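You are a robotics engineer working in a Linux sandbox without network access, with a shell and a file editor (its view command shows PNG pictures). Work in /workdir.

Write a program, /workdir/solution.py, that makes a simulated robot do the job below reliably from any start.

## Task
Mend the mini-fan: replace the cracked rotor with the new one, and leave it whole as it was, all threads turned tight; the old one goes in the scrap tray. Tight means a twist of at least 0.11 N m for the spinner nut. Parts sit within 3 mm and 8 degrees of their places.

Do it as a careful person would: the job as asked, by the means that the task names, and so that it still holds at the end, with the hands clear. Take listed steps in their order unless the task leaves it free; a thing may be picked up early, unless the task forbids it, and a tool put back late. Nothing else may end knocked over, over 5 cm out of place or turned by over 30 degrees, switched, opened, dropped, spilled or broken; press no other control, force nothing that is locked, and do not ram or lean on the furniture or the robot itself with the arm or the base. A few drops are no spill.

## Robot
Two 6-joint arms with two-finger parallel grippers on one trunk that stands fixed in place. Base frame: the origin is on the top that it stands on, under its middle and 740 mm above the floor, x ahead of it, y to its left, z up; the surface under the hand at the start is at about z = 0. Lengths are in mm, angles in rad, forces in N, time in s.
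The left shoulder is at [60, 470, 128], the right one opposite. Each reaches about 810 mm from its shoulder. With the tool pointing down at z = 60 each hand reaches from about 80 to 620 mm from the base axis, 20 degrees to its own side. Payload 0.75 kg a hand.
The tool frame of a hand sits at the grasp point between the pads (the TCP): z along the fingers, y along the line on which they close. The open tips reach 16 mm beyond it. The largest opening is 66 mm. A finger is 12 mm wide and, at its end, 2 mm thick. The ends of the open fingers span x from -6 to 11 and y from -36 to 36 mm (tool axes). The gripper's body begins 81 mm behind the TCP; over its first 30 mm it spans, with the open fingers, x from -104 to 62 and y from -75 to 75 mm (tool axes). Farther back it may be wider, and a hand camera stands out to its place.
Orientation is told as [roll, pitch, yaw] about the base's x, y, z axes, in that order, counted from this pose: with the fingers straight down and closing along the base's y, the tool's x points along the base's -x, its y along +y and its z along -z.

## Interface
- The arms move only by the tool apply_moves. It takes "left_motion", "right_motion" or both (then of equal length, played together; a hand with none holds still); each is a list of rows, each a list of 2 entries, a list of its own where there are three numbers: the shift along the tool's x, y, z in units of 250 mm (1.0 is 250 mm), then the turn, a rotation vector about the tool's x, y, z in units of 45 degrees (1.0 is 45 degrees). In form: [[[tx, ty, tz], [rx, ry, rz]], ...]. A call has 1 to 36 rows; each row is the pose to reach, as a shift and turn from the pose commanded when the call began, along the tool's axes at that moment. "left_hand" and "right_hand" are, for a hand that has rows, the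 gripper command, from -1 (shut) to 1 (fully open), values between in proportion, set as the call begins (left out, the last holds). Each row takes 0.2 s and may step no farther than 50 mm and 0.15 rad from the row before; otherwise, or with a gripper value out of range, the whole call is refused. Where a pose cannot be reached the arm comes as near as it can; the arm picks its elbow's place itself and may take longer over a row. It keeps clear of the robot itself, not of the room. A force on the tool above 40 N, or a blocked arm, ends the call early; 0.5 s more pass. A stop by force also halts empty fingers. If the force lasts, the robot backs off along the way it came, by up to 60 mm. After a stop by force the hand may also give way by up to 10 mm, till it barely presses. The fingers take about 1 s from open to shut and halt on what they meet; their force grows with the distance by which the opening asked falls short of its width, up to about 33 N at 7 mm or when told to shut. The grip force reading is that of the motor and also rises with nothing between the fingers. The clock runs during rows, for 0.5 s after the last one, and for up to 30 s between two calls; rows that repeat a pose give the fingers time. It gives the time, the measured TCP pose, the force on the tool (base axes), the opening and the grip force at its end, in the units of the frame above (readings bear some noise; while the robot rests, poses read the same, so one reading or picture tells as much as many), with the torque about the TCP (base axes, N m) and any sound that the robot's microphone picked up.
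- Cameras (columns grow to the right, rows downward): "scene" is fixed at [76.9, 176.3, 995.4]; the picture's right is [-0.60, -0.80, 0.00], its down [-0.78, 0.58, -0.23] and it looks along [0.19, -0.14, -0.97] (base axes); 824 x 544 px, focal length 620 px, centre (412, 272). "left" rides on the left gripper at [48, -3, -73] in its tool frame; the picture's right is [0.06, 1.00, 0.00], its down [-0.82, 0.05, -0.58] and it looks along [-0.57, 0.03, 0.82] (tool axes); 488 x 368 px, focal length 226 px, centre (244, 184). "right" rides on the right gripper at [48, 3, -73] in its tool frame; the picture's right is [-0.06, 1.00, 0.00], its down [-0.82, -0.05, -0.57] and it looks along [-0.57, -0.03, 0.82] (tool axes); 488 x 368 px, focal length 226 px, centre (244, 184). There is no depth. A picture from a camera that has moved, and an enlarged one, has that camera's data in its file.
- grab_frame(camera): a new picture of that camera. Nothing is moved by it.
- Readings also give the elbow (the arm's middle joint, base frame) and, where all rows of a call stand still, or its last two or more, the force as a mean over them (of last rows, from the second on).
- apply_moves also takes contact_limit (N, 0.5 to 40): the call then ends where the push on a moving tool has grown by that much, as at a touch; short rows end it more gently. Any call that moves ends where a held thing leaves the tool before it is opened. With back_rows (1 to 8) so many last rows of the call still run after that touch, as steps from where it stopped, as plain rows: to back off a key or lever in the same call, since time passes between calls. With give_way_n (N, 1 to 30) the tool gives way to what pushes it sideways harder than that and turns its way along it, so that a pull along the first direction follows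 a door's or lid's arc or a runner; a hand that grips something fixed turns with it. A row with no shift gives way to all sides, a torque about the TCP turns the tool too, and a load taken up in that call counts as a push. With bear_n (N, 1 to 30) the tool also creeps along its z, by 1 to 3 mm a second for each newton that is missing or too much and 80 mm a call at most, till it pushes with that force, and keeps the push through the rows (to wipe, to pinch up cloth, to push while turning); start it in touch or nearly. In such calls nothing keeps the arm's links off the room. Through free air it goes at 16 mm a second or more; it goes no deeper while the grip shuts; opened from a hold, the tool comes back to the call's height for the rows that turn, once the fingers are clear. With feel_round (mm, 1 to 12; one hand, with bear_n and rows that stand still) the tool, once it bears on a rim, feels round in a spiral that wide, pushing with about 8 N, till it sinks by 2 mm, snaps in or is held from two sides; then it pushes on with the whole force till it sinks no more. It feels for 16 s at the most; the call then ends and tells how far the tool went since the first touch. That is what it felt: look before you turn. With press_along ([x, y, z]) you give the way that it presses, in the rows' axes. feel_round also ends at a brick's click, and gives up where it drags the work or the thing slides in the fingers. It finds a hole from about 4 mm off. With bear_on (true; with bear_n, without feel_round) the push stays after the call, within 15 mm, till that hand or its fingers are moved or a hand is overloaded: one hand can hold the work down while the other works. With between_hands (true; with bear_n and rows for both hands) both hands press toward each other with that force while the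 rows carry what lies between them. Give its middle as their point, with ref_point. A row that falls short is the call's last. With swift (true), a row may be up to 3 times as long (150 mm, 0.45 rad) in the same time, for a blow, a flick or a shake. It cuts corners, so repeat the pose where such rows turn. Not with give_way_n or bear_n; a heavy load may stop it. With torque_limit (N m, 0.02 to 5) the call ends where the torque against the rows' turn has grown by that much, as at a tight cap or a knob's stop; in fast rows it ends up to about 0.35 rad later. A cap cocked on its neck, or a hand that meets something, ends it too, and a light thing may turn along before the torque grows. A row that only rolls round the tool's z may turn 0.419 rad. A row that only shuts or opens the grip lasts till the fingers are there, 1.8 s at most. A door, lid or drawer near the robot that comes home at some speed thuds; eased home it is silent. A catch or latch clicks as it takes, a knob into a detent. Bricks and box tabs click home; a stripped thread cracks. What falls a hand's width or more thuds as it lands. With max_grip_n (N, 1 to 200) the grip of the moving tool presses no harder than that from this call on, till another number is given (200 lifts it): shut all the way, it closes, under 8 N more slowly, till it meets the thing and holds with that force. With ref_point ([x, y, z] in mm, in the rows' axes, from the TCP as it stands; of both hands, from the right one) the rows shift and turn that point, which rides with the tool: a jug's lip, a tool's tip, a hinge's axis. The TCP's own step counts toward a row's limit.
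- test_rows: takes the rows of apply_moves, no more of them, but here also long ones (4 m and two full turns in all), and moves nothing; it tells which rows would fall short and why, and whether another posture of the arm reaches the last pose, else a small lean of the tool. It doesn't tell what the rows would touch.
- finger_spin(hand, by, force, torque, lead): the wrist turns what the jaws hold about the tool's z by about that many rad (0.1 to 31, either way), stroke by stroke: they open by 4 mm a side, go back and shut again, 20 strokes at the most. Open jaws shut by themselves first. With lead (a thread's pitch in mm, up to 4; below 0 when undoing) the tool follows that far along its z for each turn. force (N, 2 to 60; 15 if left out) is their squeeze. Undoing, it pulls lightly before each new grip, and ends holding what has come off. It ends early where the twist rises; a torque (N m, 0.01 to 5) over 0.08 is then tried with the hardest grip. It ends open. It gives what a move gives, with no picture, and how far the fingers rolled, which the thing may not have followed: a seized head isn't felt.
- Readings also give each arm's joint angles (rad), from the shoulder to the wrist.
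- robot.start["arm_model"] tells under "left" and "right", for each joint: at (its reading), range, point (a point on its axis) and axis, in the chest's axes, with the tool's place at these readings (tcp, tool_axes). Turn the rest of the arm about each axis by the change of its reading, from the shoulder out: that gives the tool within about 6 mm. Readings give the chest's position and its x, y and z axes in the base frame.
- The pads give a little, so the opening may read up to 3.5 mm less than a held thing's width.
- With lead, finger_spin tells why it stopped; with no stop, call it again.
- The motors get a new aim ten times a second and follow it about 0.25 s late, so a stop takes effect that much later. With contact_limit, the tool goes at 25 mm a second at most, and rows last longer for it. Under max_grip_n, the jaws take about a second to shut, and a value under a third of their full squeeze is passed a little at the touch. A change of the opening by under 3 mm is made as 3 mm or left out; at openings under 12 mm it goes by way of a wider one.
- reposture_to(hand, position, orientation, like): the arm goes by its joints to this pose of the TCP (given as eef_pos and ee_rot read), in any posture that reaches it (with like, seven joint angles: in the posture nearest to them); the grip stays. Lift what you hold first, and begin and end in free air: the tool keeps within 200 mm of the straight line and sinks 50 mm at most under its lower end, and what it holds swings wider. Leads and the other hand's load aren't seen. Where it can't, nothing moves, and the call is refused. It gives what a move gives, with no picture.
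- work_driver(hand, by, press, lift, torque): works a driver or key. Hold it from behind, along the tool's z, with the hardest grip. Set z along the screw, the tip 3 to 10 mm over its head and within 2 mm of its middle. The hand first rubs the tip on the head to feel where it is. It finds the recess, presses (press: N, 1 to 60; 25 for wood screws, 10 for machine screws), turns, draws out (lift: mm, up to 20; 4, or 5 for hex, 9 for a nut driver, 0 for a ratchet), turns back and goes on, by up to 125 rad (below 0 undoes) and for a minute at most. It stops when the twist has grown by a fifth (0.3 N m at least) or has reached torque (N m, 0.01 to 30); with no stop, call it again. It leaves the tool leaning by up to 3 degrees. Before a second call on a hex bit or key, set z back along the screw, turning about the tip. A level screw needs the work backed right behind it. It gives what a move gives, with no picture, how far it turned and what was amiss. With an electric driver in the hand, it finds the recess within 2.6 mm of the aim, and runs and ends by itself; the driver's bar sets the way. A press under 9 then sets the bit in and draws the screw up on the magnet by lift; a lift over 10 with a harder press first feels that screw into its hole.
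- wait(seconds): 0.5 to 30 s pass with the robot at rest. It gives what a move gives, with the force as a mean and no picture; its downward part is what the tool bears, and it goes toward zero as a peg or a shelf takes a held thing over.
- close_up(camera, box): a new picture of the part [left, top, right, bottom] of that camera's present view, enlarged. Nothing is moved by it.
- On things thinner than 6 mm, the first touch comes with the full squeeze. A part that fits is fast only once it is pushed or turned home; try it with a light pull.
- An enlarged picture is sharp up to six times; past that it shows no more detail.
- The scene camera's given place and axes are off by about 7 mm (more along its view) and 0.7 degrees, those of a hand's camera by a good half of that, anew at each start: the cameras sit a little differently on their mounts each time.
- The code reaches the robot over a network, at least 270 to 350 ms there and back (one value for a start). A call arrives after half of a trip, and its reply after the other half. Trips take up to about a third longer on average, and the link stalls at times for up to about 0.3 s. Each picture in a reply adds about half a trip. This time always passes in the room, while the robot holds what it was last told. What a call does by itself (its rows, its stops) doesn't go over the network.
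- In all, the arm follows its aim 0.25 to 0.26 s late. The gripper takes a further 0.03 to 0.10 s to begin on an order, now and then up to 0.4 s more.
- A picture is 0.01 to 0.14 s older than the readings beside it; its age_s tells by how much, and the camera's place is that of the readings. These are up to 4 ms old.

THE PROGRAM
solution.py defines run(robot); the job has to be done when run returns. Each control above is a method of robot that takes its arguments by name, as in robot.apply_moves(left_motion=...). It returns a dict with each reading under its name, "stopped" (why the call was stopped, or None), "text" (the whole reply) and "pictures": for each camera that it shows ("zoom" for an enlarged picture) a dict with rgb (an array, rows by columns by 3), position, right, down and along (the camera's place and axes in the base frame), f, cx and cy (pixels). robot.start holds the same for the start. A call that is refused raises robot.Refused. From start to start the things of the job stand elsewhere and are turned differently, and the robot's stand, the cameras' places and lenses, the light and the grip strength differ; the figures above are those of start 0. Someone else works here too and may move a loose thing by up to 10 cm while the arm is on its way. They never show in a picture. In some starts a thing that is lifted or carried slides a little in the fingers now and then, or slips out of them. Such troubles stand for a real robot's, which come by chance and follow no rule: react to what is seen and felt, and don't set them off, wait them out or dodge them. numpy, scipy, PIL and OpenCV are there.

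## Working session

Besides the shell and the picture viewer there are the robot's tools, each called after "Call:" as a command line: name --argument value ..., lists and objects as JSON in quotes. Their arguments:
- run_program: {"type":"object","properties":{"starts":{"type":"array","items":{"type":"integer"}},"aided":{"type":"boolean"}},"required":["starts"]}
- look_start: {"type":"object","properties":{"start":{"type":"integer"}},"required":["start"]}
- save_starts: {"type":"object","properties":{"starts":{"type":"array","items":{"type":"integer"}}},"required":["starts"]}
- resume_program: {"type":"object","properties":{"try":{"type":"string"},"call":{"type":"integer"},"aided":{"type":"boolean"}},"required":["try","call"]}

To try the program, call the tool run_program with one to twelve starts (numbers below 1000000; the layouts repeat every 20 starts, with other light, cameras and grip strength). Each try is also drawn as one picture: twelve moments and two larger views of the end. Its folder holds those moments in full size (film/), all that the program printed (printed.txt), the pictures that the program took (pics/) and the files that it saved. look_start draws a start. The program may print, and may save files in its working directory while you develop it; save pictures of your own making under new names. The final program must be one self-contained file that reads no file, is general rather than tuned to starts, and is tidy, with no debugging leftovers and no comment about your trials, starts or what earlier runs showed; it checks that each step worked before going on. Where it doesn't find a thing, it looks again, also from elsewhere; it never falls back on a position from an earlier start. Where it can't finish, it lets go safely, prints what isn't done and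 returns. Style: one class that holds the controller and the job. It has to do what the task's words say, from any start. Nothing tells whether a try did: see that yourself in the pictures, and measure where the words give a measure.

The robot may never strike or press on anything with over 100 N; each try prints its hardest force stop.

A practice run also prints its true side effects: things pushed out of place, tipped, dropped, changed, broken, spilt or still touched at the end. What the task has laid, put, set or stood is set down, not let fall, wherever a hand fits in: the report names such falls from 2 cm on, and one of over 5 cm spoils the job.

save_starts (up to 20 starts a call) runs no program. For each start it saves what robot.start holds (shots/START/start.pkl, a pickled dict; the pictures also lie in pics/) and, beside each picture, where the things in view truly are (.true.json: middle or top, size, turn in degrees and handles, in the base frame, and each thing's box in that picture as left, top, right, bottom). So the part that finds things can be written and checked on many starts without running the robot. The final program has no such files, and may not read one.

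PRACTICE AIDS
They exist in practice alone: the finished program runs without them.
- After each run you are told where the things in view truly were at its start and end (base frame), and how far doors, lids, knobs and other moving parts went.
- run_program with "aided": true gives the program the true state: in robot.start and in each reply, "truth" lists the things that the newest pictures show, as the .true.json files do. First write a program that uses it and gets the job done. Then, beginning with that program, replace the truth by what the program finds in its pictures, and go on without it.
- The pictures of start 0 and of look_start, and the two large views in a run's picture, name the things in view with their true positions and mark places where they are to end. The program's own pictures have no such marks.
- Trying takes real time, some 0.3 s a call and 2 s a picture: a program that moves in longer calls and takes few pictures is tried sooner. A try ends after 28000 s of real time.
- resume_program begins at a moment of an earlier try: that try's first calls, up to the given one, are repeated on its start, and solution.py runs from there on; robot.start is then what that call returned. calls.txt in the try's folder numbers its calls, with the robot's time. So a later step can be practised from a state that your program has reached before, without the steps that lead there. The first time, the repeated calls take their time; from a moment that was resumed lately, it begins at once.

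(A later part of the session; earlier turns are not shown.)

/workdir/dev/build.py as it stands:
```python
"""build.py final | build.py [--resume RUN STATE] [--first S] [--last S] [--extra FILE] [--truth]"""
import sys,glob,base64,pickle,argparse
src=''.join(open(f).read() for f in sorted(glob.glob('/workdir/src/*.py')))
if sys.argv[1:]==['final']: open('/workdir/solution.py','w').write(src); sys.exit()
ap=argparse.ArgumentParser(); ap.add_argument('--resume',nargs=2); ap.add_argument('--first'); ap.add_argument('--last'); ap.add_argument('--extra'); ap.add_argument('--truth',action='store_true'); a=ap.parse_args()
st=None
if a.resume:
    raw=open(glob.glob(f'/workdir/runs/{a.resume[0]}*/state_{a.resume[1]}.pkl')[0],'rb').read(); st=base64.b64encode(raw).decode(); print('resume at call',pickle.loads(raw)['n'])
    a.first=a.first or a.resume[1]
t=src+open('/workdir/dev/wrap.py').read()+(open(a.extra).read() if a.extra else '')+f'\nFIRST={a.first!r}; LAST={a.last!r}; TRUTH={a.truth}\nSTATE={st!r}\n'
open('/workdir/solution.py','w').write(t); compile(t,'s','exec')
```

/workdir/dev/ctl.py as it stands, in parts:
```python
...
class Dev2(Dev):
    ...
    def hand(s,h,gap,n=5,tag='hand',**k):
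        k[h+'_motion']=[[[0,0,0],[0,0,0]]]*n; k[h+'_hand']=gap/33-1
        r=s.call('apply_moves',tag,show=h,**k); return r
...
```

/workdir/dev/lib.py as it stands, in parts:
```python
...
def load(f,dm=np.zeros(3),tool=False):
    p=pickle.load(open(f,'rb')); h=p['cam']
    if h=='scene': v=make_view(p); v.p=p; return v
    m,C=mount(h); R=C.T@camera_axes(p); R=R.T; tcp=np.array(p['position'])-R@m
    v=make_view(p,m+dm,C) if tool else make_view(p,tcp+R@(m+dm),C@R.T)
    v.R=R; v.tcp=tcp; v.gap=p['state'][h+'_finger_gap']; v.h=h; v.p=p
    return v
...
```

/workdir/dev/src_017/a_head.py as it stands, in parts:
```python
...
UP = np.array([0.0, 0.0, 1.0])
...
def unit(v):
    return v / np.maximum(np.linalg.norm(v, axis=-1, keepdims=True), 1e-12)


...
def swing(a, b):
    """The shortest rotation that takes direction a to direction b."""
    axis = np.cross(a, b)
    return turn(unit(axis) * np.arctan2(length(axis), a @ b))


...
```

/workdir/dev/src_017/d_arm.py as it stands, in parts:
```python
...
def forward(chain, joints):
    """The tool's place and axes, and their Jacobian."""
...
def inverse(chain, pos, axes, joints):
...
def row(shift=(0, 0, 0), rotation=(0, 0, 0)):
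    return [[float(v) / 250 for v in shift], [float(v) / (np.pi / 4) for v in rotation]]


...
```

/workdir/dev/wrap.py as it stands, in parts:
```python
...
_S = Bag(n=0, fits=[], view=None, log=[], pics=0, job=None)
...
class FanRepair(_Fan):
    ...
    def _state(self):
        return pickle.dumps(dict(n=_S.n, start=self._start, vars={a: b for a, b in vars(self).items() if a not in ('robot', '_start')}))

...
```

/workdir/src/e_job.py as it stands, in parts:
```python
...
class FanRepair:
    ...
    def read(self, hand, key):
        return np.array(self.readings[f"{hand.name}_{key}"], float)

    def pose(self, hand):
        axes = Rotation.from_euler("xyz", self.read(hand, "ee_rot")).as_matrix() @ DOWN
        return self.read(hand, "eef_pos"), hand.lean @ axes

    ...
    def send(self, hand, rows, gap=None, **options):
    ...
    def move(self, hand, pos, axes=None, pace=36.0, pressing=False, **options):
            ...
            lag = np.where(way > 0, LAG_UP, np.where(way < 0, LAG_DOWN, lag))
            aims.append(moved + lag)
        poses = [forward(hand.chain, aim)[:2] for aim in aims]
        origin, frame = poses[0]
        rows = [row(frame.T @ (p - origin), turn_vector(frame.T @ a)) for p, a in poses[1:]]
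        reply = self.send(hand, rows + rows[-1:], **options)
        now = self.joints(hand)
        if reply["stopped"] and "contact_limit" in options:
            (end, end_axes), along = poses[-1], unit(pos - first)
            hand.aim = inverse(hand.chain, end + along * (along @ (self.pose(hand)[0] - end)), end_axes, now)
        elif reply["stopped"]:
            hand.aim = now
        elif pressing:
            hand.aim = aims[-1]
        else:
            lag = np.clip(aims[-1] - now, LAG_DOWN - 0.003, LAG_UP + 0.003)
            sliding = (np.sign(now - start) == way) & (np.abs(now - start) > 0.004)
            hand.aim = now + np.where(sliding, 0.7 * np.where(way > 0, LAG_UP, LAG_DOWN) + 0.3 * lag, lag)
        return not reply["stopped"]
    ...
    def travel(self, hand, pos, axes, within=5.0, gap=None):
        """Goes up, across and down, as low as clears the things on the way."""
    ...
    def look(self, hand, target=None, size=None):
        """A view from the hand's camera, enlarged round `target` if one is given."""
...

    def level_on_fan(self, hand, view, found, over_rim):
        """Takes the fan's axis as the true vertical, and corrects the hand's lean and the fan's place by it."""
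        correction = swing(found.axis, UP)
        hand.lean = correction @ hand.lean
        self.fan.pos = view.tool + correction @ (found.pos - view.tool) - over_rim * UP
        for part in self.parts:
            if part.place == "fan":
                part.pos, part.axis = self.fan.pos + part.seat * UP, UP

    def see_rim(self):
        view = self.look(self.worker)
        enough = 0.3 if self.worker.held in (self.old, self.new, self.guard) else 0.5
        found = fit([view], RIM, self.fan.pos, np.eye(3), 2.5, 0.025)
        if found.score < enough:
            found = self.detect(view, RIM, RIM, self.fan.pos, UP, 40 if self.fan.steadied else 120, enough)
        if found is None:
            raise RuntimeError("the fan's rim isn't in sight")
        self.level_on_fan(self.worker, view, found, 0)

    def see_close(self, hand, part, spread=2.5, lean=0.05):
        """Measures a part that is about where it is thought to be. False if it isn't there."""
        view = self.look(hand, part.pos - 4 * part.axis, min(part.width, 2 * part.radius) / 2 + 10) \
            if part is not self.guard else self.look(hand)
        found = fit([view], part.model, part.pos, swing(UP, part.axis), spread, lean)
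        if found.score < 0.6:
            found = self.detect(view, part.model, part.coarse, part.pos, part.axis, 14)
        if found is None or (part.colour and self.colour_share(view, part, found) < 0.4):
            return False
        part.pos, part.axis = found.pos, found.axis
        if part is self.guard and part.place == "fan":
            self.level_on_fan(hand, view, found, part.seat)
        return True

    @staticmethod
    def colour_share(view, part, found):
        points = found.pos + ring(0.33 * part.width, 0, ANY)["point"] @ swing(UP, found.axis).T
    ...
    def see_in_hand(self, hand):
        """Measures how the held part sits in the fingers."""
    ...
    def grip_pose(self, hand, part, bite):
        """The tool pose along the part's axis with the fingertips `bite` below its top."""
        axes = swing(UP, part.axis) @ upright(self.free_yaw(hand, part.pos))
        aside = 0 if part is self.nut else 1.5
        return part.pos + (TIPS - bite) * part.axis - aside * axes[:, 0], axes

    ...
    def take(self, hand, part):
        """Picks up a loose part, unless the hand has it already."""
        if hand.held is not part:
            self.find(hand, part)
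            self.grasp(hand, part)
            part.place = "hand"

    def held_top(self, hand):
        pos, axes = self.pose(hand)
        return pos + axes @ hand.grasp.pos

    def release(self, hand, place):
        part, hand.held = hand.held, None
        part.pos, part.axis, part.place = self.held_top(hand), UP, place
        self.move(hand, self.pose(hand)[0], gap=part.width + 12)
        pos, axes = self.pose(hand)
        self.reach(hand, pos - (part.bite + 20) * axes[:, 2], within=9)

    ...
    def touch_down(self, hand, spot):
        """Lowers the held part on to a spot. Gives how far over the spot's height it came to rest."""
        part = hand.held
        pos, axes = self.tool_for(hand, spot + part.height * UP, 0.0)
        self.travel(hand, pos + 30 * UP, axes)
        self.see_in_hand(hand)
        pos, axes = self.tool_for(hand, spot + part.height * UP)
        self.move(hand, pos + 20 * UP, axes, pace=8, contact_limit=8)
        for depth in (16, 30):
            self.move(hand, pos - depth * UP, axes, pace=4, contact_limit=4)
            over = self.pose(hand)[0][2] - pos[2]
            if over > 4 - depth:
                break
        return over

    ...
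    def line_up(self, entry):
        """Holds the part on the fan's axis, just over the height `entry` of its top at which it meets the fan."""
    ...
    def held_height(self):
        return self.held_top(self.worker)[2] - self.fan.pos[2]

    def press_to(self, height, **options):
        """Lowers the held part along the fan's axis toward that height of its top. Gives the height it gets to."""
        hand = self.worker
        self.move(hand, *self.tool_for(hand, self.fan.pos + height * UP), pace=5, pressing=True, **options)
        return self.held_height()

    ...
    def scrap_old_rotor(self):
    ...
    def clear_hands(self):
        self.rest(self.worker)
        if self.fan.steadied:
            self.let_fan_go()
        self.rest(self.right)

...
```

```bash
cd /workdir && sed -n 47,60p runs/017_start0/printed.txt | cut -c1-260; grep -n -B4 -A3 'pop' runs/009_start3/printed.txt | cut -c1-200; python3 - <<'E'
import pickle
for r in ('017_start0','018_start0','026_start0'):
    D=pickle.load(open(f'/workdir/runs/{r}/dbg.pkl','rb'))
    for n,c,k,x in D['log']:
        if 'heard' in x or 'heard' in x.get('text',''): print(r,n,x.get('heard'))
n,c,k,x=D['log'][-3]; print({a:b for a,b in x.items() if a!='truth'})
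E
```

```text
 34 l set_gap<grasp<remove_guard p=[357.7  92.3 134.1] q6=0.90 F=[-1.7  4.4  0.7] Mz=-0.06 gap=38.6   
 35 l set_gap<grasp<remove_guard p=[357.7  92.3 134.1] q6=0.90 F=[-2.4  4.9  1.6] Mz=-0.07 gap=38.6   
 36 l move<remove_guard p=[356.   92.7 139.5] e=[-1.7  0.4 -0.6] q6=0.90 F=[ 0.4 -0.3 -2.8] Mz=0.0 gap=38.6   
 37 r set_gap<ease_hold<remove_guard p=[370.1  -2.7  94. ] q6=-1.88 F=[-1.6  0.   1.9] Mz=0.11 gap=30.4   
 38 r set_gap<ease_hold<remove_guard p=[370.2  -2.5  94.1] q6=-1.88 F=[-0.7 -2.6  1.5] Mz=0.24 gap=21.5   
 39 r set_gap<ease_hold<remove_guard p=[370.2  -2.5  94. ] q6=-1.88 F=[-1.4 -3.3  2. ] Mz=0.19 gap=21.5   
 40 l move<reach<remove_guard p=[357.4  93.  168. ] e=[-0.3  0.7 -2.1] q6=0.90 F=[ 0.1 -0.8 -3.3] Mz=0.01 gap=38.6   
     truth new[308,278,20]y173t0 nut[354,92,104]y-89t0 guard[355,92,144]y-89t1 cra[357,92,76]y-89t0 mini-fan[354,92,57]y-89t0
     fit#41 RIM s=0.59/106 pos=[355.6  93.3  91.4] d=[-1.6  1.1  0.1] ax=[-0.3 -0. ] tool=[ 1.  -0.3 76.7] lean=[1.  0.6]
 42 l move<reach<travel p=[358.1  92.6 173.2] e=[ 0.7 -0.4  1.7] q6=0.90 F=[-0.8  0.6 -2. ] Mz=0.03 gap=38.6   
 43 l move<reach<travel p=[117.2 264.2 174.6] e=[0.6 0.2 3.1] q6=1.32 F=[ 1.6 -3.3  0.6] Mz=0.01 gap=38.6   
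 44 l move<reach<travel p=[117.3 263.8  75.4] e=[ 0.7 -0.2 -1.8] q6=1.31 F=[-0.8 -0.6  1.3] Mz=-0.01 gap=38.6   
     truth new[308,278,20]y173t0 nut[354,92,104]y-89t0 guard[114,260,52]y-90t0 cra[357,92,76]y-89t0 mini-fan[354,92,57]y-89t0
     fit#45 GUARD s=0.93/367 pos=[116.8 263.6  70.6] d=[ 0.1 -0.2  0.4] ax=[-0.6  0.2] tool=[0.3 0.  4.8] lean=[0.7 0.2]
4-reach          t=26.3 p=[356.5, 36.6, 130.3] d=[ 0.5 -1.4 -1.7] r=[-0.002, 0.003, 0.003] F=[4.1, -6.0, 2.3] M=[0.13, 0.06, -0.02] gap=65.9 g=0.1  
5-reach          t=27.5 p=[356.9, 38.5, 130.6] d=[ 0.9  0.5 -1.4] r=[0.004, -0.002, 0.0] F=[1.4, -2.5, -0.8] M=[-0.07, -0.05, 0.02] gap=65.9 g=0.1  
6-hand           t=30.4 p=[356.8, 37.2, 131.8] d=[ 0.8 -0.8 -0.2] r=[-0.005, -0.003, 0.0] F=[4.0, -7.1, -0.2] M=[0.14, 0.02, 0.09] gap=38.5 g=32.9  
7-    [('mini-fan', [355.0, 41.0, 57.0], -89.0, 0)]
8:nudge          t=31.9 p=[355.3, 38.7, 134.3] d=[-0.7  0.7  2.3] r=[0.002, 0.003, 0.0] F=[-1.5, -0.4, -2.9] M=[-0.14, -0.04, -0.01] gap=38.5 g=32.8  {'heard': 'pop'}
9-    [('fan guard', [353.0, 43.0, 113.0], -89.0, 0), ('mini-fan', [353.0, 42.0, 57.0], -89.0, 0)]
10-      helper [361.8, -52.9, 81.0] [-2.4, -1.3, 1.3] 21.6
11-nudge          t=33.0 p=[355.4, 38.9, 140.7] d=[-0.6  0.9  8.7] r=[0.002, 0.003, 0.0] F=[-0.6, 1.2, -2.5] M=[-0.1, -0.03, 0.02] gap=38.5 g=32.4  
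017_start0 36 pop
{'stopped': None, 'text': "t: 640.2\nleft_eef_pos: [364.4, 89.8, 140.7]\nleft_ee_rot: [-0.197, -0.141, 0.058]\nleft_ft_force: [-2.5, 3.0, 12.1]\nleft_moment: [0.5, 0.28, 0.05]\nleft_finger_gap: 52.8\nleft_grasp_force: 2.2\nleft_joint angles: [0.895, 0.3, 0.0, 1.48, 0.002, 1.119, 0.937]\nleft_elbow: [151.0, 356.2, 397.1]\nright_eef_pos: [371.1, -7.1, 93.9]\nright_ee_rot: [-0.014, -1.021, 1.592]\nright_ft_force: [1.0, -2.3, 1.3]\nright_moment: [0.03, 0.0, 0.07]\nright_finger_gap: 21.5\nright_grasp_force: 33.3\nright_joint angles: [0.754, 0.447, 0.0, 1.744, 1.429, 0.681, -1.911]\nright_elbow: [194.2, -344.0, 373.0]\nleft joints allow a turn about the tool's z of: [4.014, -2.094]\nchest position: [0.0, -0.1, 128.1]\nchest axes: [[1.0, 0.0, 0.0002], [0.0, 1.0, 0.0], [-0.0002, 0.0, 1.0]]", 't': 640.2, 'left_eef_pos': [364.4, 89.8, 140.7], 'left_ee_rot': [-0.197, -0.141, 0.058], 'left_ft_force': [-2.5, 3.0, 12.1], 'left_moment': [0.5, 0.28, 0.05], 'left_finger_gap': 52.8, 'left_grasp_force': 2.2, 'left_joint angles': [0.895, 0.3, 0.0, 1.48, 0.002, 1.119, 0.937], 'left_elbow': [151.0, 356.2, 397.1], 'right_eef_pos': [371.1, -7.1, 93.9], 'right_ee_rot': [-0.014, -1.021, 1.592], 'right_ft_force': [1.0, -2.3, 1.3], 'right_moment': [0.03, 0.0, 0.07], 'right_finger_gap': 21.5, 'right_grasp_force': 33.3, 'right_joint angles': [0.754, 0.447, 0.0, 1.744, 1.429, 0.681, -1.911], 'right_elbow': [194.2, -344.0, 373.0], "left joints allow a turn about the tool's z of": [4.014, -2.094], 'chest position': [0.0, -0.1, 128.1], 'chest axes': [[1.0, 0.0, 0.0002], [0.0, 1.0, 0.0], [-0.0002, 0.0, 1.0]]}
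```

```bash
cd /workdir && python3 - <<'E'
import pickle,numpy as np
D=pickle.load(open(f'/workdir/runs/026_start0/dbg.pkl','rb'))
for n,c,k,x in D['log']:
    if n>=360 and c=='apply_moves':
        print(n,x['left_eef_pos'],x['left_ee_rot'],x['left_ft_force'],x['left_moment'],x['right_eef_pos'],x['stopped'])
        print('   ',[np.round(np.r_[np.array(r[0])*250,np.array(r[1])*45],1).tolist() for r in k['left_motion']][::3],len(k['left_motion']))
        print({a:b for a,b in x.items() if 'stopped in' in a})
E
```

```text
360 [358.0, 89.2, 150.1] [0.03, 0.005, -0.002] [2.2, -3.8, -0.2] [0.1, 0.06, -0.03] [370.4, -6.2, 94.4] None
    [[2.0, 0.6, -5.3, 2.1, -1.0, -0.0]] 3
{}
363 [362.9, 93.3, 140.3] [0.001, 0.007, -0.002] [3.7, -4.2, 1.0] [0.18, -0.02, -0.04] [370.4, -6.2, 94.4] None
    [[0.1, -0.1, 0.9, 0.0, -0.0, 0.0], [-3.2, 3.0, 8.5, 1.0, 0.1, 0.1], [-4.5, 4.2, 11.0, 1.3, 0.1, 0.1]] 7
{}
364 [362.1, 92.4, 137.3] [-0.012, 0.002, 0.002] [-0.2, -1.0, 5.4] [0.31, -0.11, 0.08] [370.5, -6.3, 94.3] stopped in row 6 (left hand): the force on the tool changed by as much as was asked; the commanded pose now lies on the row's line, as far along as the tool got
    [[-0.1, -0.1, 0.4, 0.0, -0.0, -0.0], [-0.0, 0.3, 27.0, -1.6, 1.3, -0.0], [-1.2, 2.1, 38.0, -2.0, 0.9, 0.1], [-1.2, 2.3, 40.7, -2.0, 0.9, 0.1]] 10
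{'stopped in row 6 (left hand)': "the force on the tool changed by as much as was asked; the commanded pose now lies on the row's line, as far along as the tool got"}
365 [362.4, 91.9, 137.4] [-0.045, -0.026, 0.012] [1.5, -2.8, 4.7] [0.38, 0.0, 0.08] [370.6, -6.5, 94.1] stopped in row 8 (left hand): the force on the tool changed by as much as was asked; the commanded pose now lies on the row's line, as far along as the tool got
    [[0.6, -1.2, 9.4, 0.6, -0.1, -0.1], [0.6, -0.8, 16.1, 0.6, -0.1, -0.1], [0.3, -0.2, 28.8, 0.2, -0.0, -0.1], [0.2, 0.1, 34.6, 0.0, 0.0, -0.0]] 11
{'stopped in row 8 (left hand)': "the force on the tool changed by as much as was asked; the commanded pose now lies on the row's line, as far along as the tool got"}
366 [363.6, 90.9, 138.1] [-0.097, -0.071, 0.033] [1.9, -3.4, 8.9] [0.56, 0.17, 0.07] [370.9, -6.9, 93.9] stopped in row 12 (left hand): the force on the tool changed by as much as was asked; the commanded pose now lies on the row's line, as far along as the tool got
    [[-0.3, -1.8, 4.9, 2.5, -1.7, -0.4], [0.3, -1.0, 14.1, 2.2, -1.4, -0.4], [0.3, -0.5, 26.7, 1.2, -0.8, -0.4], [0.3, 0.1, 38.1, 0.4, -0.2, -0.3], [0.3, 0.3, 42.7, 0.0, -0.0, -0.3]] 14
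{'stopped in row 12 (left hand)': "the force on the tool changed by as much as was asked; the commanded pose now lies on the row's line, as far along as the tool got"}
367 [364.4, 89.8, 140.7] [-0.197, -0.141, 0.058] [-2.5, 3.0, 12.1] [0.5, 0.28, 0.05] [371.1, -7.1, 93.9] None
    [[-1.8, -1.9, 4.8, 5.5, -4.3, -1.0]] 2
{}
368 [359.0, 96.9, 166.2] [-0.209, -0.148, 0.059] [-0.3, 0.7, -2.3] [-0.1, -0.11, 0.01] [371.1, -7.1, 94.1] None
    [[-1.8, -2.3, -25.2, 1.8, -1.3, -0.1], [-1.2, -1.5, -47.4, 1.8, -1.3, -0.1]] 4
{}
```

```bash
cd /workdir && python3 - <<'E'
p='src/e_job.py'; s=open(p).read()
def rep(a,b,n=1):
    global s
    assert s.count(a)>=1,a
    if n==1: assert s.count(a)==1,(a,s.count(a))
    s=s.replace(a,b)
rep('''            (end, end_axes), along = poses[-1], unit(pos - first)
            hand.aim = inverse(hand.chain, end + along * (along @ (self.pose(hand)[0] - end)), end_axes, now)
''','''            (here, here_axes, _), end, along = forward(hand.chain, now), poses[-1][0], unit(pos - first)
            hand.aim = inverse(hand.chain, end + along * (along @ (here - end)), here_axes, now)
''')
rep('''    def level_on_fan(self, hand, view, found, over_rim):''','''    def level_on_fan(self, hand, found, over_rim):''')
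rep('''        correction = swing(found.axis, UP)
        hand.lean = correction @ hand.lean
        self.fan.pos = view.tool + correction @ (found.pos - view.tool) - over_rim * UP
''','''        tool, correction = self.pose(hand)[0], swing(found.axis, UP)
        hand.lean = correction @ hand.lean
        self.fan.pos = tool + correction @ (found.pos - tool) - over_rim * UP
''')
rep('''        enough = 0.3 if self.worker.held in (self.old, self.new, self.guard) else 0.5
''','''        enough = 0.3 if self.worker.held in (self.old, self.new) else 0.5
''')
rep("self.level_on_fan(self.worker, view, found, 0)","self.level_on_fan(self.worker, found, 0)")
rep('''        if part is self.guard and part.place == "fan":
            self.level_on_fan(hand, view, found, part.seat)
        return True
''','''        return True
''')
rep('''                        self.level_on_fan(hand, view, found, part.seat)
                    self.travel(hand, *self.grip_pose(hand, part, -8), 4, part.width + 16)
                    if self.see_close(hand, part, 4.0, 0.07):
                        return
''','''                        self.level_on_fan(hand, found, part.seat)
                    self.travel(hand, *self.grip_pose(hand, part, -8), 4, part.width + 16)
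                    if self.see_close(hand, part, 4.0, 0.07):
                        if part.place == "fan":
                            self.level_on_fan(hand, part, part.seat)
                        return
''')
rep('''        self.see_in_hand(hand)
        self.see_rim()
        for clear in''','''        self.see_in_hand(hand)
        if hand.held is not self.guard:  # that hides the rim, so the last sight of it has to do
            self.see_rim()
        for clear in''')
open(p,'w').write(s)
E
cat > dev/x6.py <<'E'

def extra(job):
    self=job; hand, guard = self.worker, self.guard
    self.take(hand, guard)
    self.line_up(guard.height)
    def show(tag):
        print('  >>',tag,'height',round(self.held_height(),1),'off',(self.held_top(hand)-self.fan.pos)[:2],'rot',self.read(hand,'ee_rot')*57.3,'M',self.read(hand,'moment')*10,'helper',self.pose(self.helper)[0])
    show('lined')
    for h in (2,0,-2,-4,-6,-9):
        self.press_to(guard.seat + h); show(h); self.look(hand)
        if self.readings.get('heard') or 'heard' in _S.log[-2][3]: break
    self.see_in_hand(hand); show('seen')
    self.release(hand, "fan")
    self.see_close(hand, guard); print('guard',guard.pos-self.fan.pos,guard.axis*57.3)
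    self.clear_hands()
    self.scrap_old_rotor()
    self.clear_hands()
E
python3 dev/build.py --resume 026 fit_guard --first none --extra dev/x6.py --truth
```

```text
resume at call 350
```

Call:
resume_program --try "026_start0" --call 350 --aided true

```text
start 0: the program ran to its end; ended at 697 s after 54 calls; force stops 0; side effects: none; picture: runs/027_start0/film.png
truly, at the start (base frame, mm): new rotor middle [308.0, 278.0, 20.0], turned 173.0 degrees; brass collar middle [355.0, 90.0, 92.0], turned -90.0 degrees; spinner nut middle [355.0, 90.0, 104.0], turned -90.0 degrees; fan guard middle [355.0, 90.0, 110.0], turned -90.0 degrees; cracked rotor middle [358.0, 90.0, 76.0], turned -90.0 degrees; scrap tray top [355.0, -175.0, 12.0], turned -90.0 degrees; mini-fan middle [355.0, 90.0, 57.0], turned -90.0 degrees; scrap tray middle [355.0, -175.0, 22.0], turned -90.0 degrees; brown project board middle [355.0, 80.0, 11.0], turned -90.0 degrees; leaflet middle [615.0, 80.0, 133.0], turned -90.0 degrees
truly, at the end (base frame, mm): new rotor middle [354.0, 85.0, 76.0], turned 172.0 degrees; fan guard middle [355.0, 89.0, 111.0], turned -91.0 degrees; cracked rotor middle [361.0, -172.0, 24.0], turned -93.0 degrees; scrap tray top [356.0, -174.0, 12.0], turned -90.0 degrees; scrap tray middle [356.0, -174.0, 22.0], turned -90.0 degrees; mini-fan middle [355.0, 88.0, 57.0], turned -90.0 degrees; brown project board middle [356.0, 81.0, 11.0], turned -90.0 degrees
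6/182 pos=[122.5 -44.7  30. ] d=[-2.4  0.7  8.1] ax=[4.7 1. ] tool=[  7.4 -14.1  53.2] lean=[-4.7  0.4]
388 r move<reach<travel p=[127.1 -41.9  72.5] e=[ 1.2  2.4 -1.5] q6=1.35 F=[ 1.3  6.2 -0.4] Mz=-0.02 gap=54.0   
389 r move<reach<travel p=[127.1 -44.5  55.9] e=[ 1.2 -0.2  2.1] q6=1.34 F=[-1.1  0.3  2.2] Mz=-0.03 gap=54.0   
     truth new[354,85,76]y172t0 collar[355,88,92]y-91t0 nut[355,88,104]y-157t0 guard[355,89,111]y-91t0 cra[127,-32,12]y-93t0 mini-fan[355,88,57]y-90t0
     fit#390 HUB s=0.92/196 pos=[124.1 -42.   30.5] d=[1.7 2.7 0.5] ax=[5.7 1. ] tool=[ 0.5  3.1 25.7] lean=[-1.   0.1]
391 r move<straddle<grasp p=[126.8 -42.4  39.3] e=[ 0.3 -0.6  0.5] q6=1.33 F=[0.3 1.1 1.3] Mz=0.01 gap=54.0   
392 r set_gap<shut_on<grasp p=[126.7 -42.9  37.8] q6=1.33 F=[-1.  -2.2  5.4] Mz=0.0 gap=36.9   
393 r move<reach<travel p=[127.7 -44.2  86.7] e=[ 1.  -1.3 -3.8] q6=1.35 F=[ 0.6 -0.6 -2.6] Mz=-0.03 gap=36.9   
394 r move<reach<travel p=[ 354.2 -177.7  129.9] e=[-1.3 -0.2 -0.1] q6=0.77 F=[-3.4 -2.8 -1.8] Mz=0.0 gap=36.9   
     truth new[354,85,76]y172t0 nut[355,88,104]y-157t0 guard[355,89,111]y-91t0 cra[361,-172,109]y-93t5 mini-fan[355,88,57]y-90t0
     truth new[354,85,76]y172t0 guard[355,89,111]y-91t0 cra[361,-172,109]y-93t5 mini-fan[355,88,57]y-90t0
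397 r move<reach<travel p=[ 359.3 -177.2   74.4] e=[1.9 0.3 0.9] q6=0.78 F=[0.1 0.4 1.6] Mz=0.01 gap=36.9   
     truth new[354,85,76]y172t0 guard[355,89,111]y-91t0 cra[365,-171,54]y-92t6 mini-fan[355,88,57]y-90t0
     fit#398 HUB s=0.80/140 pos=[ 359.2 -177.5   67.3] d=[ 1.7 -0.3  0.5] ax=[-0.5 -0.3] tool=[-0.1 -0.2  7.2] lean=[ 0.3 -0.2]
399 r move<touch_down<scrap_old_rotor p=[ 356.  -176.7   63.9] e=[0.3 0.5 0.8] q6=0.78 F=[ 0.5 -0.5  1.4] Mz=0.01 gap=36.9 {'contact_limit': 8}  
400 r move<touch_down<scrap_old_rotor p=[ 356.1 -178.    45. ] e=[ 0.4 -0.8 17.9] q6=0.78 F=[-0.1  1.1  3.8] Mz=-0.01 gap=36.9 {'contact_limit': 4} stopped in row 11 (right hand): the force on the tool changed by as much as was asked; the commanded pose now  
401 r move<release<scrap_old_rotor p=[ 354.3 -179.7   45.1] e=[-1.8 -1.7  0.1] q6=0.78 F=[-1.4 -2.1 -1.9] Mz=0.02 gap=49.8   
402 r move<reach<release p=[ 355.2 -178.2   73. ] e=[0.6 1.2 0.4] q6=0.78 F=[ 0.   0.8 -3. ] Mz=-0.03 gap=49.8   
403 l move<reach<travel p=[130.1 290.2 195.8] e=[ 0.1  0.2 -4.2] q6=1.20 F=[-0.3  2.6 -2.7] Mz=0.04 gap=52.4   
404 r move<reach<travel p=[ 130.  -291.6  203.9] e=[ 0.  -1.6  3.9] q6=1.21 F=[1.8 3.2 1.1] Mz=0.03 gap=49.8   
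calls 404 t 697.2
```

```bash
cd /workdir && cut -c1-230 runs/027_start0/printed.txt | sed -E 's/truth .*(guard\[[^ ]*) .*(cra[^ ]*) (mini-fan[^ ]*)/\1 \2 \3/' | sed -n 10,75p
```

```text
358 l move<reach<travel p=[117.4 263.6 172.3] e=[-1.1  1.4  0.5] q6=1.30 F=[ 0.4 -0.5 -3.1] Mz=0.01 gap=38.6   
359 l move<reach<travel p=[358.3  89.2 166.4] e=[-0.3 -1.5 -5.4] q6=0.91 F=[-3.9  4.  -2.7] Mz=0.02 gap=38.6   
360 l move<reach<travel p=[359.3  89.4 148.9] e=[ 0.7 -1.3 -2. ] q6=0.91 F=[ 4.9 -6.1  0.1] Mz=-0.02 gap=38.6   
     guard[355,87,124]y-91t0 cra[127,-32,12]y-93t0 mini-fan[355,89,57]y-90t0
     fit#361 GUARD s=0.80/311 pos=[357.   89.1 143.5] d=[ 0.3 -0.3 -0.2] ax=[ 0.3 -0.3] tool=[ 2.3 -0.1  5.2] lean=[ 0.1 -0.4]
362 l move<line_up<extra p=[360.1  90.7 142.7] e=[ 1.8 -0.3 -1.4] q6=0.92 F=[ 3.5 -5.3  0.1] Mz=0.01 gap=38.6   
363 l move<line_up<extra p=[358.7  91.3 142.3] e=[ 0.4  0.3 -0.8] q6=0.92 F=[ 3.5 -5.7  0.6] Mz=-0.01 gap=38.6   
  >> lined height 45.2 off [0.4 0.3] rot [ 0.8 -0.1  0.6] M [ 0.6  0.4 -0.1] helper [370.3  -6.2  94.3]
364 l move<press_to<extra p=[358.   90.8 139. ] e=[-0.3 -0.2  2.3] q6=0.92 F=[ 0.1 -1.6  1.1] Mz=-0.02 gap=38.6   
  >> 2 height 41.9 off [-0.3 -0.2] rot [0.5 0.1 0.7] M [ 1.   0.5 -0.2] helper [370.3  -6.2  94.3]
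     guard[354,89,114]y-91t0 cra[127,-32,12]y-93t0 mini-fan[355,89,57]y-90t0
366 l move<press_to<extra p=[358.5  91.3 136.3] e=[0.2 0.3 1.6] q6=0.92 F=[ 0.8 -0.9  1.7] Mz=-0.04 gap=38.4   
  >> 0 height 39.2 off [0.2 0.3] rot [0.5 0.  0.8] M [ 0.5  0.8 -0.4] helper [370.3  -6.2  94.3]
     guard[355,89,112]y-91t1 cra[127,-32,12]y-93t0 mini-fan[355,89,57]y-90t0
368 l move<press_to<extra p=[358.8  91.4 135.8] e=[0.5 0.4 3.1] q6=0.92 F=[ 0.2 -0.5  3.6] Mz=-0.01 gap=38.4   
  >> -2 height 38.7 off [0.5 0.4] rot [0.5 0.  0.9] M [ 1.3  3.  -0.1] helper [370.3  -6.2  94.2]
     guard[355,89,111]y-91t0 cra[127,-32,12]y-93t0 mini-fan[355,89,57]y-90t0
370 l move<press_to<extra p=[359.   91.1 135.1] e=[0.7 0.1 4.4] q6=0.92 F=[ 0.9 -2.2 13.8] Mz=0.05 gap=38.4   
  >> -4 height 38.0 off [0.7 0.1] rot [ 0.5 -0.1  0.9] M [4.7 2.6 0.5] helper [370.4  -6.4  93.7]
     guard[355,89,111]y-91t0 cra[127,-32,12]y-93t0 mini-fan[355,88,57]y-90t0
372 l move<press_to<extra p=[359.3  90.7 134.8] e=[ 1.  -0.3  6.1] q6=0.92 F=[ 1.4 -1.  15.6] Mz=-0.01 gap=38.4   
  >> -6 height 37.7 off [ 1.  -0.3] rot [ 0.3 -0.4  0.9] M [ 4.8  2.4 -0.1] helper [370.4  -6.5  93.5]
     guard[355,88,110]y-91t0 cra[127,-32,12]y-93t0 mini-fan[355,88,56]y-90t0
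374 l move<press_to<extra p=[359.3  90.6 134.7] e=[ 1.  -0.4  9. ] q6=0.92 F=[ 1.4 -2.  17.7] Mz=-0.01 gap=38.4   
  >> -9 height 37.6 off [ 1.  -0.5] rot [ 0.  -0.7  0.9] M [ 4.6  2.4 -0.1] helper [370.4  -6.5  93.5]
     guard[355,88,110]y-91t0 cra[127,-32,12]y-93t0 mini-fan[355,88,56]y-90t0
     guard[355,88,110]y-91t0 cra[127,-32,12]y-93t0 mini-fan[355,88,56]y-90t0
     fit#376 GUARD s=0.85/328 pos=[356.9  90.2 129.4] d=[-0.2  0.   0.2] ax=[0.1 0.3] tool=[ 2.2 -0.1  5.1] lean=[-0.7 -0.9]
  >> seen height 37.7 off [ 0.8 -0.4] rot [ 0.  -0.7  0.9] M [ 4.6  2.4 -0.1] helper [370.4  -6.5  93.5]
377 l move<release<extra p=[357.6  88.9 134.3] e=[-1.7 -1.7 -0.4] q6=0.92 F=[-1.9  0.6  3.3] Mz=-0.02 gap=52.2   
378 l move<reach<release p=[356.4  91.1 161.9] e=[-0.9  1.5 -1.9] q6=0.93 F=[ 0.2  0.9 -2.1] Mz=0.0 gap=52.4   
     guard[355,89,111]y-91t0 cra[127,-32,12]y-93t0 mini-fan[355,88,57]y-90t0
     fit#379 GUARD s=0.90/438 pos=[356.5  90.3 129.9] d=[-0.4  0.1  0.5] ax=[ 0.2 -0. ] tool=[ 0.1 -0.  32.1] lean=[-0.5 -0.9]
guard [ 0.4 -0.4 38.3] [ 0.2 -0.  57.3]
380 l move<reach<travel p=[130.9 292.3 204.3] e=[0.9 2.3 4.3] q6=1.21 F=[ 2.8 -3.   0.9] Mz=-0.01 gap=52.4   
381 r set_gap<let_fan_go<clear_hands p=[370.8  -6.6  93.7] q6=-1.90 F=[-0.4 -1.2  0. ] Mz=0.1 gap=44.5   
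382 r move<reach<let_fan_go p=[370.7 -60.3 129.4] e=[-0.2 -2.6  4.2] q6=-1.89 F=[ 4.5  2.7 -1.6] Mz=-0.11 gap=44.5   
383 r move<reach<let_fan_go p=[ 369.2 -118.6  224.9] e=[-1.6 -2.   1.2] q6=-1.62 F=[-0.4  0.8 -1.4] Mz=-0.14 gap=44.5   
384 r move<reach<travel p=[ 129.4 -290.7  202.2] e=[-0.6 -0.7  2.2] q6=1.21 F=[1.1 2.4 1.1] Mz=0.06 gap=44.5   
385 r move<reach<travel p=[ 129.4 -290.6  197.8] e=[-0.6 -0.6 -2.2] q6=1.20 F=[-1.  -2.  -2.1] Mz=-0.04 gap=44.5   
386 r move<reach<travel p=[130.4 -30.   82.7] e=[ 1.2 -2.  -5.2] q6=1.41 F=[-0.4 -4.5 -1.6] Mz=0.05 gap=65.9   
     guard[355,89,111]y-91t0 cra[127,-32,12]y-93t0 mini-fan[355,88,57]y-90t0
     fit#387 HUB s=0.86/182 pos=[122.5 -44.7  30. ] d=[-2.4  0.7  8.1] ax=[4.7 1. ] tool=[  7.4 -14.1  53.2] lean=[-4.7  0.4]
388 r move<reach<travel p=[127.1 -41.9  72.5] e=[ 1.2  2.4 -1.5] q6=1.35 F=[ 1.3  6.2 -0.4] Mz=-0.02 gap=54.0   
389 r move<reach<travel p=[127.1 -44.5  55.9] e=[ 1.2 -0.2  2.1] q6=1.34 F=[-1.1  0.3  2.2] Mz=-0.03 gap=54.0   
     guard[355,89,111]y-91t0 cra[127,-32,12]y-93t0 mini-fan[355,88,57]y-90t0
     fit#390 HUB s=0.92/196 pos=[124.1 -42.   30.5] d=[1.7 2.7 0.5] ax=[5.7 1. ] tool=[ 0.5  3.1 25.7] lean=[-1.   0.1]
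391 r move<straddle<grasp p=[126.8 -42.4  39.3] e=[ 0.3 -0.6  0.5] q6=1.33 F=[0.3 1.1 1.3] Mz=0.01 gap=54.0   
392 r set_gap<shut_on<grasp p=[126.7 -42.9  37.8] q6=1.33 F=[-1.  -2.2  5.4] Mz=0.0 gap=36.9   
393 r move<reach<travel p=[127.7 -44.2  86.7] e=[ 1.  -1.3 -3.8] q6=1.35 F=[ 0.6 -0.6 -2.6] Mz=-0.03 gap=36.9   
394 r move<reach<travel p=[ 354.2 -177.7  129.9] e=[-1.3 -0.2 -0.1] q6=0.77 F=[-3.4 -2.8 -1.8] Mz=0.0 gap=36.9   
     guard[355,89,111]y-91t0 cra[361,-172,109]y-93t5 mini-fan[355,88,57]y-90t0
     guard[355,89,111]y-91t0 cra[361,-172,109]y-93t5 mini-fan[355,88,57]y-90t0
397 r move<reach<travel p=[ 359.3 -177.2   74.4] e=[1.9 0.3 0.9] q6=0.78 F=[0.1 0.4 1.6] Mz=0.01 gap=36.9   
     guard[355,89,111]y-91t0 cra[365,-171,54]y-92t6 mini-fan[355,88,57]y-90t0
     fit#398 HUB s=0.80/140 pos=[ 359.2 -177.5   67.3] d=[ 1.7 -0.3  0.5] ax=[-0.5 -0.3] tool=[-0.1 -0.2  7.2] lean=[ 0.3 -0.2]
399 r move<touch_down<scrap_old_rotor p=[ 356.  -176.7   63.9] e=[0.3 0.5 0.8] q6=0.78 F=[ 0.5 -0.5  1.4] Mz=0.01 gap=36.9 {'contact_limit': 8}  
400 r move<touch_down<scrap_old_rotor p=[ 356.1 -178.    45. ] e=[ 0.4 -0.8 17.9] q6=0.78 F=[-0.1  1.1  3.8] Mz=-0.01 gap=36.9 {'contact_limit': 4} stopped in row 11 (right hand): the force on the tool changed by as much as was as
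401 r move<release<scrap_old_rotor p=[ 354.3 -179.7   45.1] e=[-1.8 -1.7  0.1] q6=0.78 F=[-1.4 -2.1 -1.9] Mz=0.02 gap=49.8   
402 r move<reach<release p=[ 355.2 -178.2   73. ] e=[0.6 1.2 0.4] q6=0.78 F=[ 0.   0.8 -3. ] Mz=-0.03 gap=49.8   
403 l move<reach<travel p=[130.1 290.2 195.8] e=[ 0.1  0.2 -4.2] q6=1.20 F=[-0.3  2.6 -2.7] Mz=0.04 gap=52.4   
404 r move<reach<travel p=[ 130.  -291.6  203.9] e=[ 0.  -1.6  3.9] q6=1.21 F=[1.8 3.2 1.1] Mz=0.03 gap=49.8   
calls 404 t 697.2
```

View /workdir/runs/027_start0/film.png

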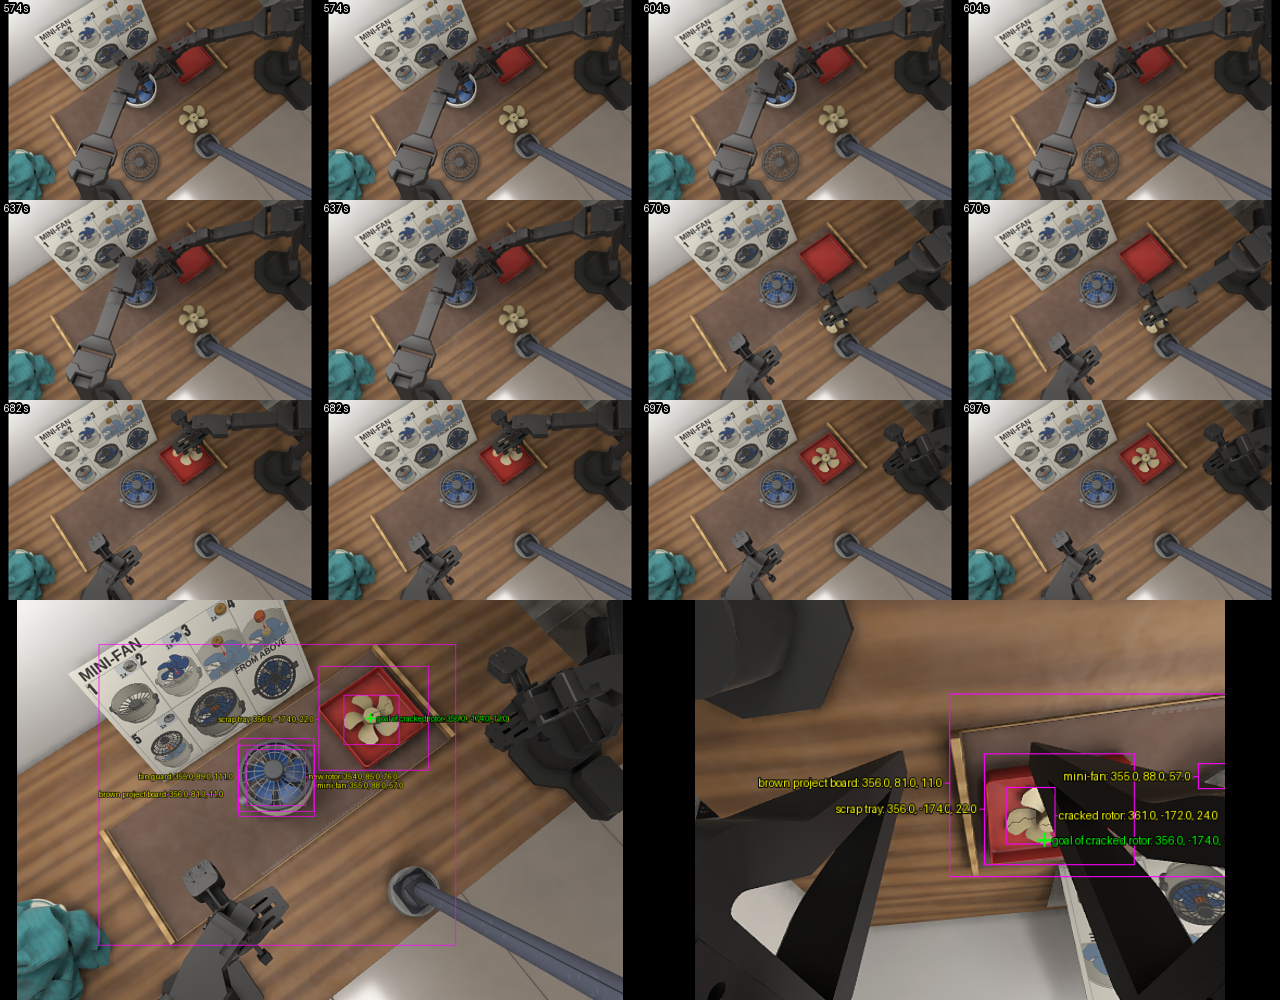

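```bash
cd /workdir && cat > dev/x6.py <<'E'

def extra(job):
    self=job; hand, guard = self.worker, self.guard
    self.take(hand, guard)
    self.line_up(guard.height)
    def show(tag):
        print('  >>',tag,'height',round(self.held_height(),1),'off',(self.held_top(hand)-self.fan.pos)[:2],'rot',self.read(hand,'ee_rot')*57.3,'M',self.read(hand,'moment')*10,'helper',self.pose(self.helper)[0])
    show('lined')
    for h in (0,-3):
        self.press_to(guard.seat + h); show(h)
    open('state_x2.pkl','wb').write(job._state())
    for F in (10,15,20,25,30,30):
        r=self.send(hand,[row()]*6,bear_n=F); show(F); self.look(hand)
        if r.get('heard'): break
    self.send(hand,[row()]*3); show('rest')
    self.release(hand, "fan")
    self.see_close(hand, guard); print('guard',guard.pos-self.fan.pos,guard.axis*57.3)
E
python3 dev/build.py --resume 026 fit_guard --first none --extra dev/x6.py --truth
```

```text
resume at call 350
```

Call:
resume_program --try "026_start0" --call 350 --aided true

```text
start 0: the program ran to its end; ended at 650 s after 28 calls; force stops 0; side effects: fan body is still touched; picture: runs/028_start0/film.png
truly, at the start (base frame, mm): new rotor middle [308.0, 278.0, 20.0], turned 173.0 degrees; brass collar middle [355.0, 90.0, 92.0], turned -90.0 degrees; spinner nut middle [355.0, 90.0, 104.0], turned -90.0 degrees; fan guard middle [355.0, 90.0, 110.0], turned -90.0 degrees; cracked rotor middle [358.0, 90.0, 76.0], turned -90.0 degrees; scrap tray top [355.0, -175.0, 12.0], turned -90.0 degrees; mini-fan middle [355.0, 90.0, 57.0], turned -90.0 degrees; scrap tray middle [355.0, -175.0, 22.0], turned -90.0 degrees; brown project board middle [355.0, 80.0, 11.0], turned -90.0 degrees; leaflet middle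 [615.0, 80.0, 133.0], turned -90.0 degrees
truly, at the end (base frame, mm): new rotor middle [354.0, 85.0, 76.0], turned 172.0 degrees; brass collar middle [355.0, 88.0, 92.0], turned -91.0 degrees; spinner nut middle [355.0, 88.0, 104.0], turned -157.0 degrees; fan guard middle [355.0, 88.0, 110.0], turned -89.0 degrees; cracked rotor middle [127.0, -32.0, 12.0], turned -93.0 degrees; scrap tray top [356.0, -174.0, 12.0], turned -90.0 degrees; mini-fan middle [355.0, 88.0, 57.0], turned -90.0 degrees; brown project board middle [356.0, 81.0, 11.0], turned -90.0 degrees; scrap tray middle [356.0, -174.0, 22.0], turned -90.0 degrees; leaflet middle [615.0, 80.0, 133.0], turned -90.0 degrees
-6.2  94.5]
365 l move<press_to<extra p=[358.5  91.  134.9] e=[0.5 0.3 3.7] q6=0.92 F=[ 1.7 -1.6 13.3] Mz=-0.01 gap=38.6   
  >> -3 height 38.3 off [0.5 0.2] rot [ 0.8 -0.1  0.4] M [ 4.5  0.3 -0.1] helper [370.6  -6.3  94. ]
366 l extra p=[358.4  90.9 134.9] q6=0.92 F=[ 0.1 -0.9 11. ] Mz=-0.02 gap=38.6 {'bear_n': 10}  
  >> 10 height 38.3 off [0.4 0.1] rot [ 0.7 -0.1  0.4] M [ 4.4  0.2 -0.2] helper [370.6  -6.4  93.9]
     truth new[354,85,76]y172t0 collar[355,88,92]y-91t0 nut[355,88,104]y-157t0 guard[355,88,111]y-89t0 cra[127,-32,12]y-93t0 mini-fan[355,88,57]y-90t0
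368 l extra p=[358.6  90.3 134.3] q6=0.92 F=[ 2.4 -2.2 18.4] Mz=-0.01 gap=38.6 {'bear_n': 15}  
  >> 15 height 37.7 off [ 0.6 -0.5] rot [ 0.3 -0.3  0.5] M [ 4.4  1.5 -0.1] helper [370.6  -6.5  93.7]
     truth new[354,85,75]y172t0 collar[355,88,91]y-91t0 nut[355,88,104]y-157t0 guard[355,88,110]y-89t0 cra[127,-32,12]y-93t0 mini-fan[355,88,56]y-90t0
370 l extra p=[358.7  90.3 133.9] q6=0.92 F=[ 0.1 -0.2 20.6] Mz=0.03 gap=38.6 {'bear_n': 20}  
  >> 20 height 37.3 off [ 0.7 -0.6] rot [-0.1 -0.6  0.5] M [4.6 2.4 0.3] helper [370.7  -6.5  93.6]
     truth new[354,85,75]y172t0 collar[355,88,91]y-91t0 nut[355,88,104]y-157t0 guard[355,88,110]y-89t1 cra[127,-32,12]y-93t0 mini-fan[355,88,56]y-90t0
372 l extra p=[358.4  90.7 133.3] q6=0.92 F=[-0.3 -0.9 27.3] Mz=0.15 gap=38.6 {'bear_n': 25}  {'heard': 'snap'}
  >> 25 height 36.7 off [ 0.5 -0.2] rot [-0.4 -0.9  0.5] M [13.7  3.7  1.5] helper [370.7  -6.5  93.6]
     truth new[354,85,75]y172t0 collar[355,88,91]y-91t0 nut[355,88,104]y-157t0 guard[355,88,109]y-89t0 cra[127,-32,12]y-93t0 mini-fan[355,88,56]y-90t0
374 l extra p=[358.4  90.7 133.3] q6=0.92 F=[-1.8 -0.6 27.3] Mz=0.11 gap=38.6   
  >> rest height 36.7 off [ 0.5 -0.2] rot [-0.5 -0.9  0.5] M [14.   3.7  1.1] helper [370.7  -6.5  93.6]
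375 l move<release<extra p=[358.3  85.3 134.4] e=[-0.1 -5.4  1.1] q6=0.92 F=[ 2.  -5.5 22. ] Mz=0.09 gap=50.9   
376 l move<reach<release p=[355.2  92.  144. ] e=[ -2.2   4.8 -19.8] q6=0.92 F=[-0.3  0.3 -2.5] Mz=0.02 gap=51.7   
377 l move<reach<release p=[358.4  88.2 162. ] e=[ 1.   1.  -1.8] q6=0.92 F=[-4.2  4.4 -1.8] Mz=-0.03 gap=51.7   
     truth new[354,85,76]y172t0 collar[355,88,92]y-91t0 nut[355,88,104]y-157t0 guard[355,88,110]y-89t0 cra[127,-32,12]y-93t0 mini-fan[355,88,57]y-90t0
     fit#378 GUARD s=0.89/429 pos=[356.9  89.8 128.6] d=[ 0.4 -0.7  0.3] ax=[ 0.1 -0. ] tool=[ 1.6  2.3 33. ] lean=[-0.4 -1.5]
guard [ 0.8 -0.9 37. ] [ 0.1 -0.  57.3]
calls 378 t 649.3
```

```bash
cd /workdir && cut -c1-290 runs/028_start0/printed.txt | sed -E 's/truth .*(guard\[[^ ]*) .*(cra[^ ]*) (mini-fan[^ ]*)/\1 \3/' | sed -n 12,75p
```

```text
360 l move<reach<travel p=[359.2  90.1 149.1] e=[ 1.7 -0.6 -2. ] q6=0.91 F=[ 4.  -5.9  0.5] Mz=-0.01 gap=38.6   
     guard[356,88,125]y-89t0 mini-fan[355,89,57]y-90t0
     fit#361 GUARD s=0.81/314 pos=[357.2  90.1 144.2] d=[-0.5 -0.1  0.4] ax=[ 0.2 -0.3] tool=[ 1.6 -0.   4.9] lean=[0.3 0. ]
362 l move<line_up<extra p=[359.2  90.4 143.3] e=[ 1.2 -0.3 -0.3] q6=0.91 F=[ 4.  -5.7  0.6] Mz=-0.03 gap=38.6   
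363 l move<line_up<extra p=[358.5  91.3 140.5] e=[ 0.5  0.6 -2.1] q6=0.91 F=[ 4.  -5.1  0.2] Mz=0.0 gap=38.6   
  >> lined height 43.9 off [0.5 0.6] rot [1.4 0.3 0.1] M [0.9 0.3 0. ] helper [370.4  -6.2  94.4]
364 l move<press_to<extra p=[358.4  91.4 135.6] e=[0.4 0.7 1.4] q6=0.92 F=[ 3.9 -6.7  1.4] Mz=-0.01 gap=38.6   
  >> 0 height 39.0 off [0.4 0.6] rot [ 1.1 -0.1  0.4] M [ 0.1  0.8 -0.1] helper [370.4  -6.2  94.5]
365 l move<press_to<extra p=[358.5  91.  134.9] e=[0.5 0.3 3.7] q6=0.92 F=[ 1.7 -1.6 13.3] Mz=-0.01 gap=38.6   
  >> -3 height 38.3 off [0.5 0.2] rot [ 0.8 -0.1  0.4] M [ 4.5  0.3 -0.1] helper [370.6  -6.3  94. ]
366 l extra p=[358.4  90.9 134.9] q6=0.92 F=[ 0.1 -0.9 11. ] Mz=-0.02 gap=38.6 {'bear_n': 10}  
  >> 10 height 38.3 off [0.4 0.1] rot [ 0.7 -0.1  0.4] M [ 4.4  0.2 -0.2] helper [370.6  -6.4  93.9]
     guard[355,88,111]y-89t0 mini-fan[355,88,57]y-90t0
368 l extra p=[358.6  90.3 134.3] q6=0.92 F=[ 2.4 -2.2 18.4] Mz=-0.01 gap=38.6 {'bear_n': 15}  
  >> 15 height 37.7 off [ 0.6 -0.5] rot [ 0.3 -0.3  0.5] M [ 4.4  1.5 -0.1] helper [370.6  -6.5  93.7]
     guard[355,88,110]y-89t0 mini-fan[355,88,56]y-90t0
370 l extra p=[358.7  90.3 133.9] q6=0.92 F=[ 0.1 -0.2 20.6] Mz=0.03 gap=38.6 {'bear_n': 20}  
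  >> 20 height 37.3 off [ 0.7 -0.6] rot [-0.1 -0.6  0.5] M [4.6 2.4 0.3] helper [370.7  -6.5  93.6]
     guard[355,88,110]y-89t1 mini-fan[355,88,56]y-90t0
372 l extra p=[358.4  90.7 133.3] q6=0.92 F=[-0.3 -0.9 27.3] Mz=0.15 gap=38.6 {'bear_n': 25}  {'heard': 'snap'}
  >> 25 height 36.7 off [ 0.5 -0.2] rot [-0.4 -0.9  0.5] M [13.7  3.7  1.5] helper [370.7  -6.5  93.6]
     guard[355,88,109]y-89t0 mini-fan[355,88,56]y-90t0
374 l extra p=[358.4  90.7 133.3] q6=0.92 F=[-1.8 -0.6 27.3] Mz=0.11 gap=38.6   
  >> rest height 36.7 off [ 0.5 -0.2] rot [-0.5 -0.9  0.5] M [14.   3.7  1.1] helper [370.7  -6.5  93.6]
375 l move<release<extra p=[358.3  85.3 134.4] e=[-0.1 -5.4  1.1] q6=0.92 F=[ 2.  -5.5 22. ] Mz=0.09 gap=50.9   
376 l move<reach<release p=[355.2  92.  144. ] e=[ -2.2   4.8 -19.8] q6=0.92 F=[-0.3  0.3 -2.5] Mz=0.02 gap=51.7   
377 l move<reach<release p=[358.4  88.2 162. ] e=[ 1.   1.  -1.8] q6=0.92 F=[-4.2  4.4 -1.8] Mz=-0.03 gap=51.7   
     guard[355,88,110]y-89t0 mini-fan[355,88,57]y-90t0
     fit#378 GUARD s=0.89/429 pos=[356.9  89.8 128.6] d=[ 0.4 -0.7  0.3] ax=[ 0.1 -0. ] tool=[ 1.6  2.3 33. ] lean=[-0.4 -1.5]
guard [ 0.8 -0.9 37. ] [ 0.1 -0.  57.3]
calls 378 t 649.3
```

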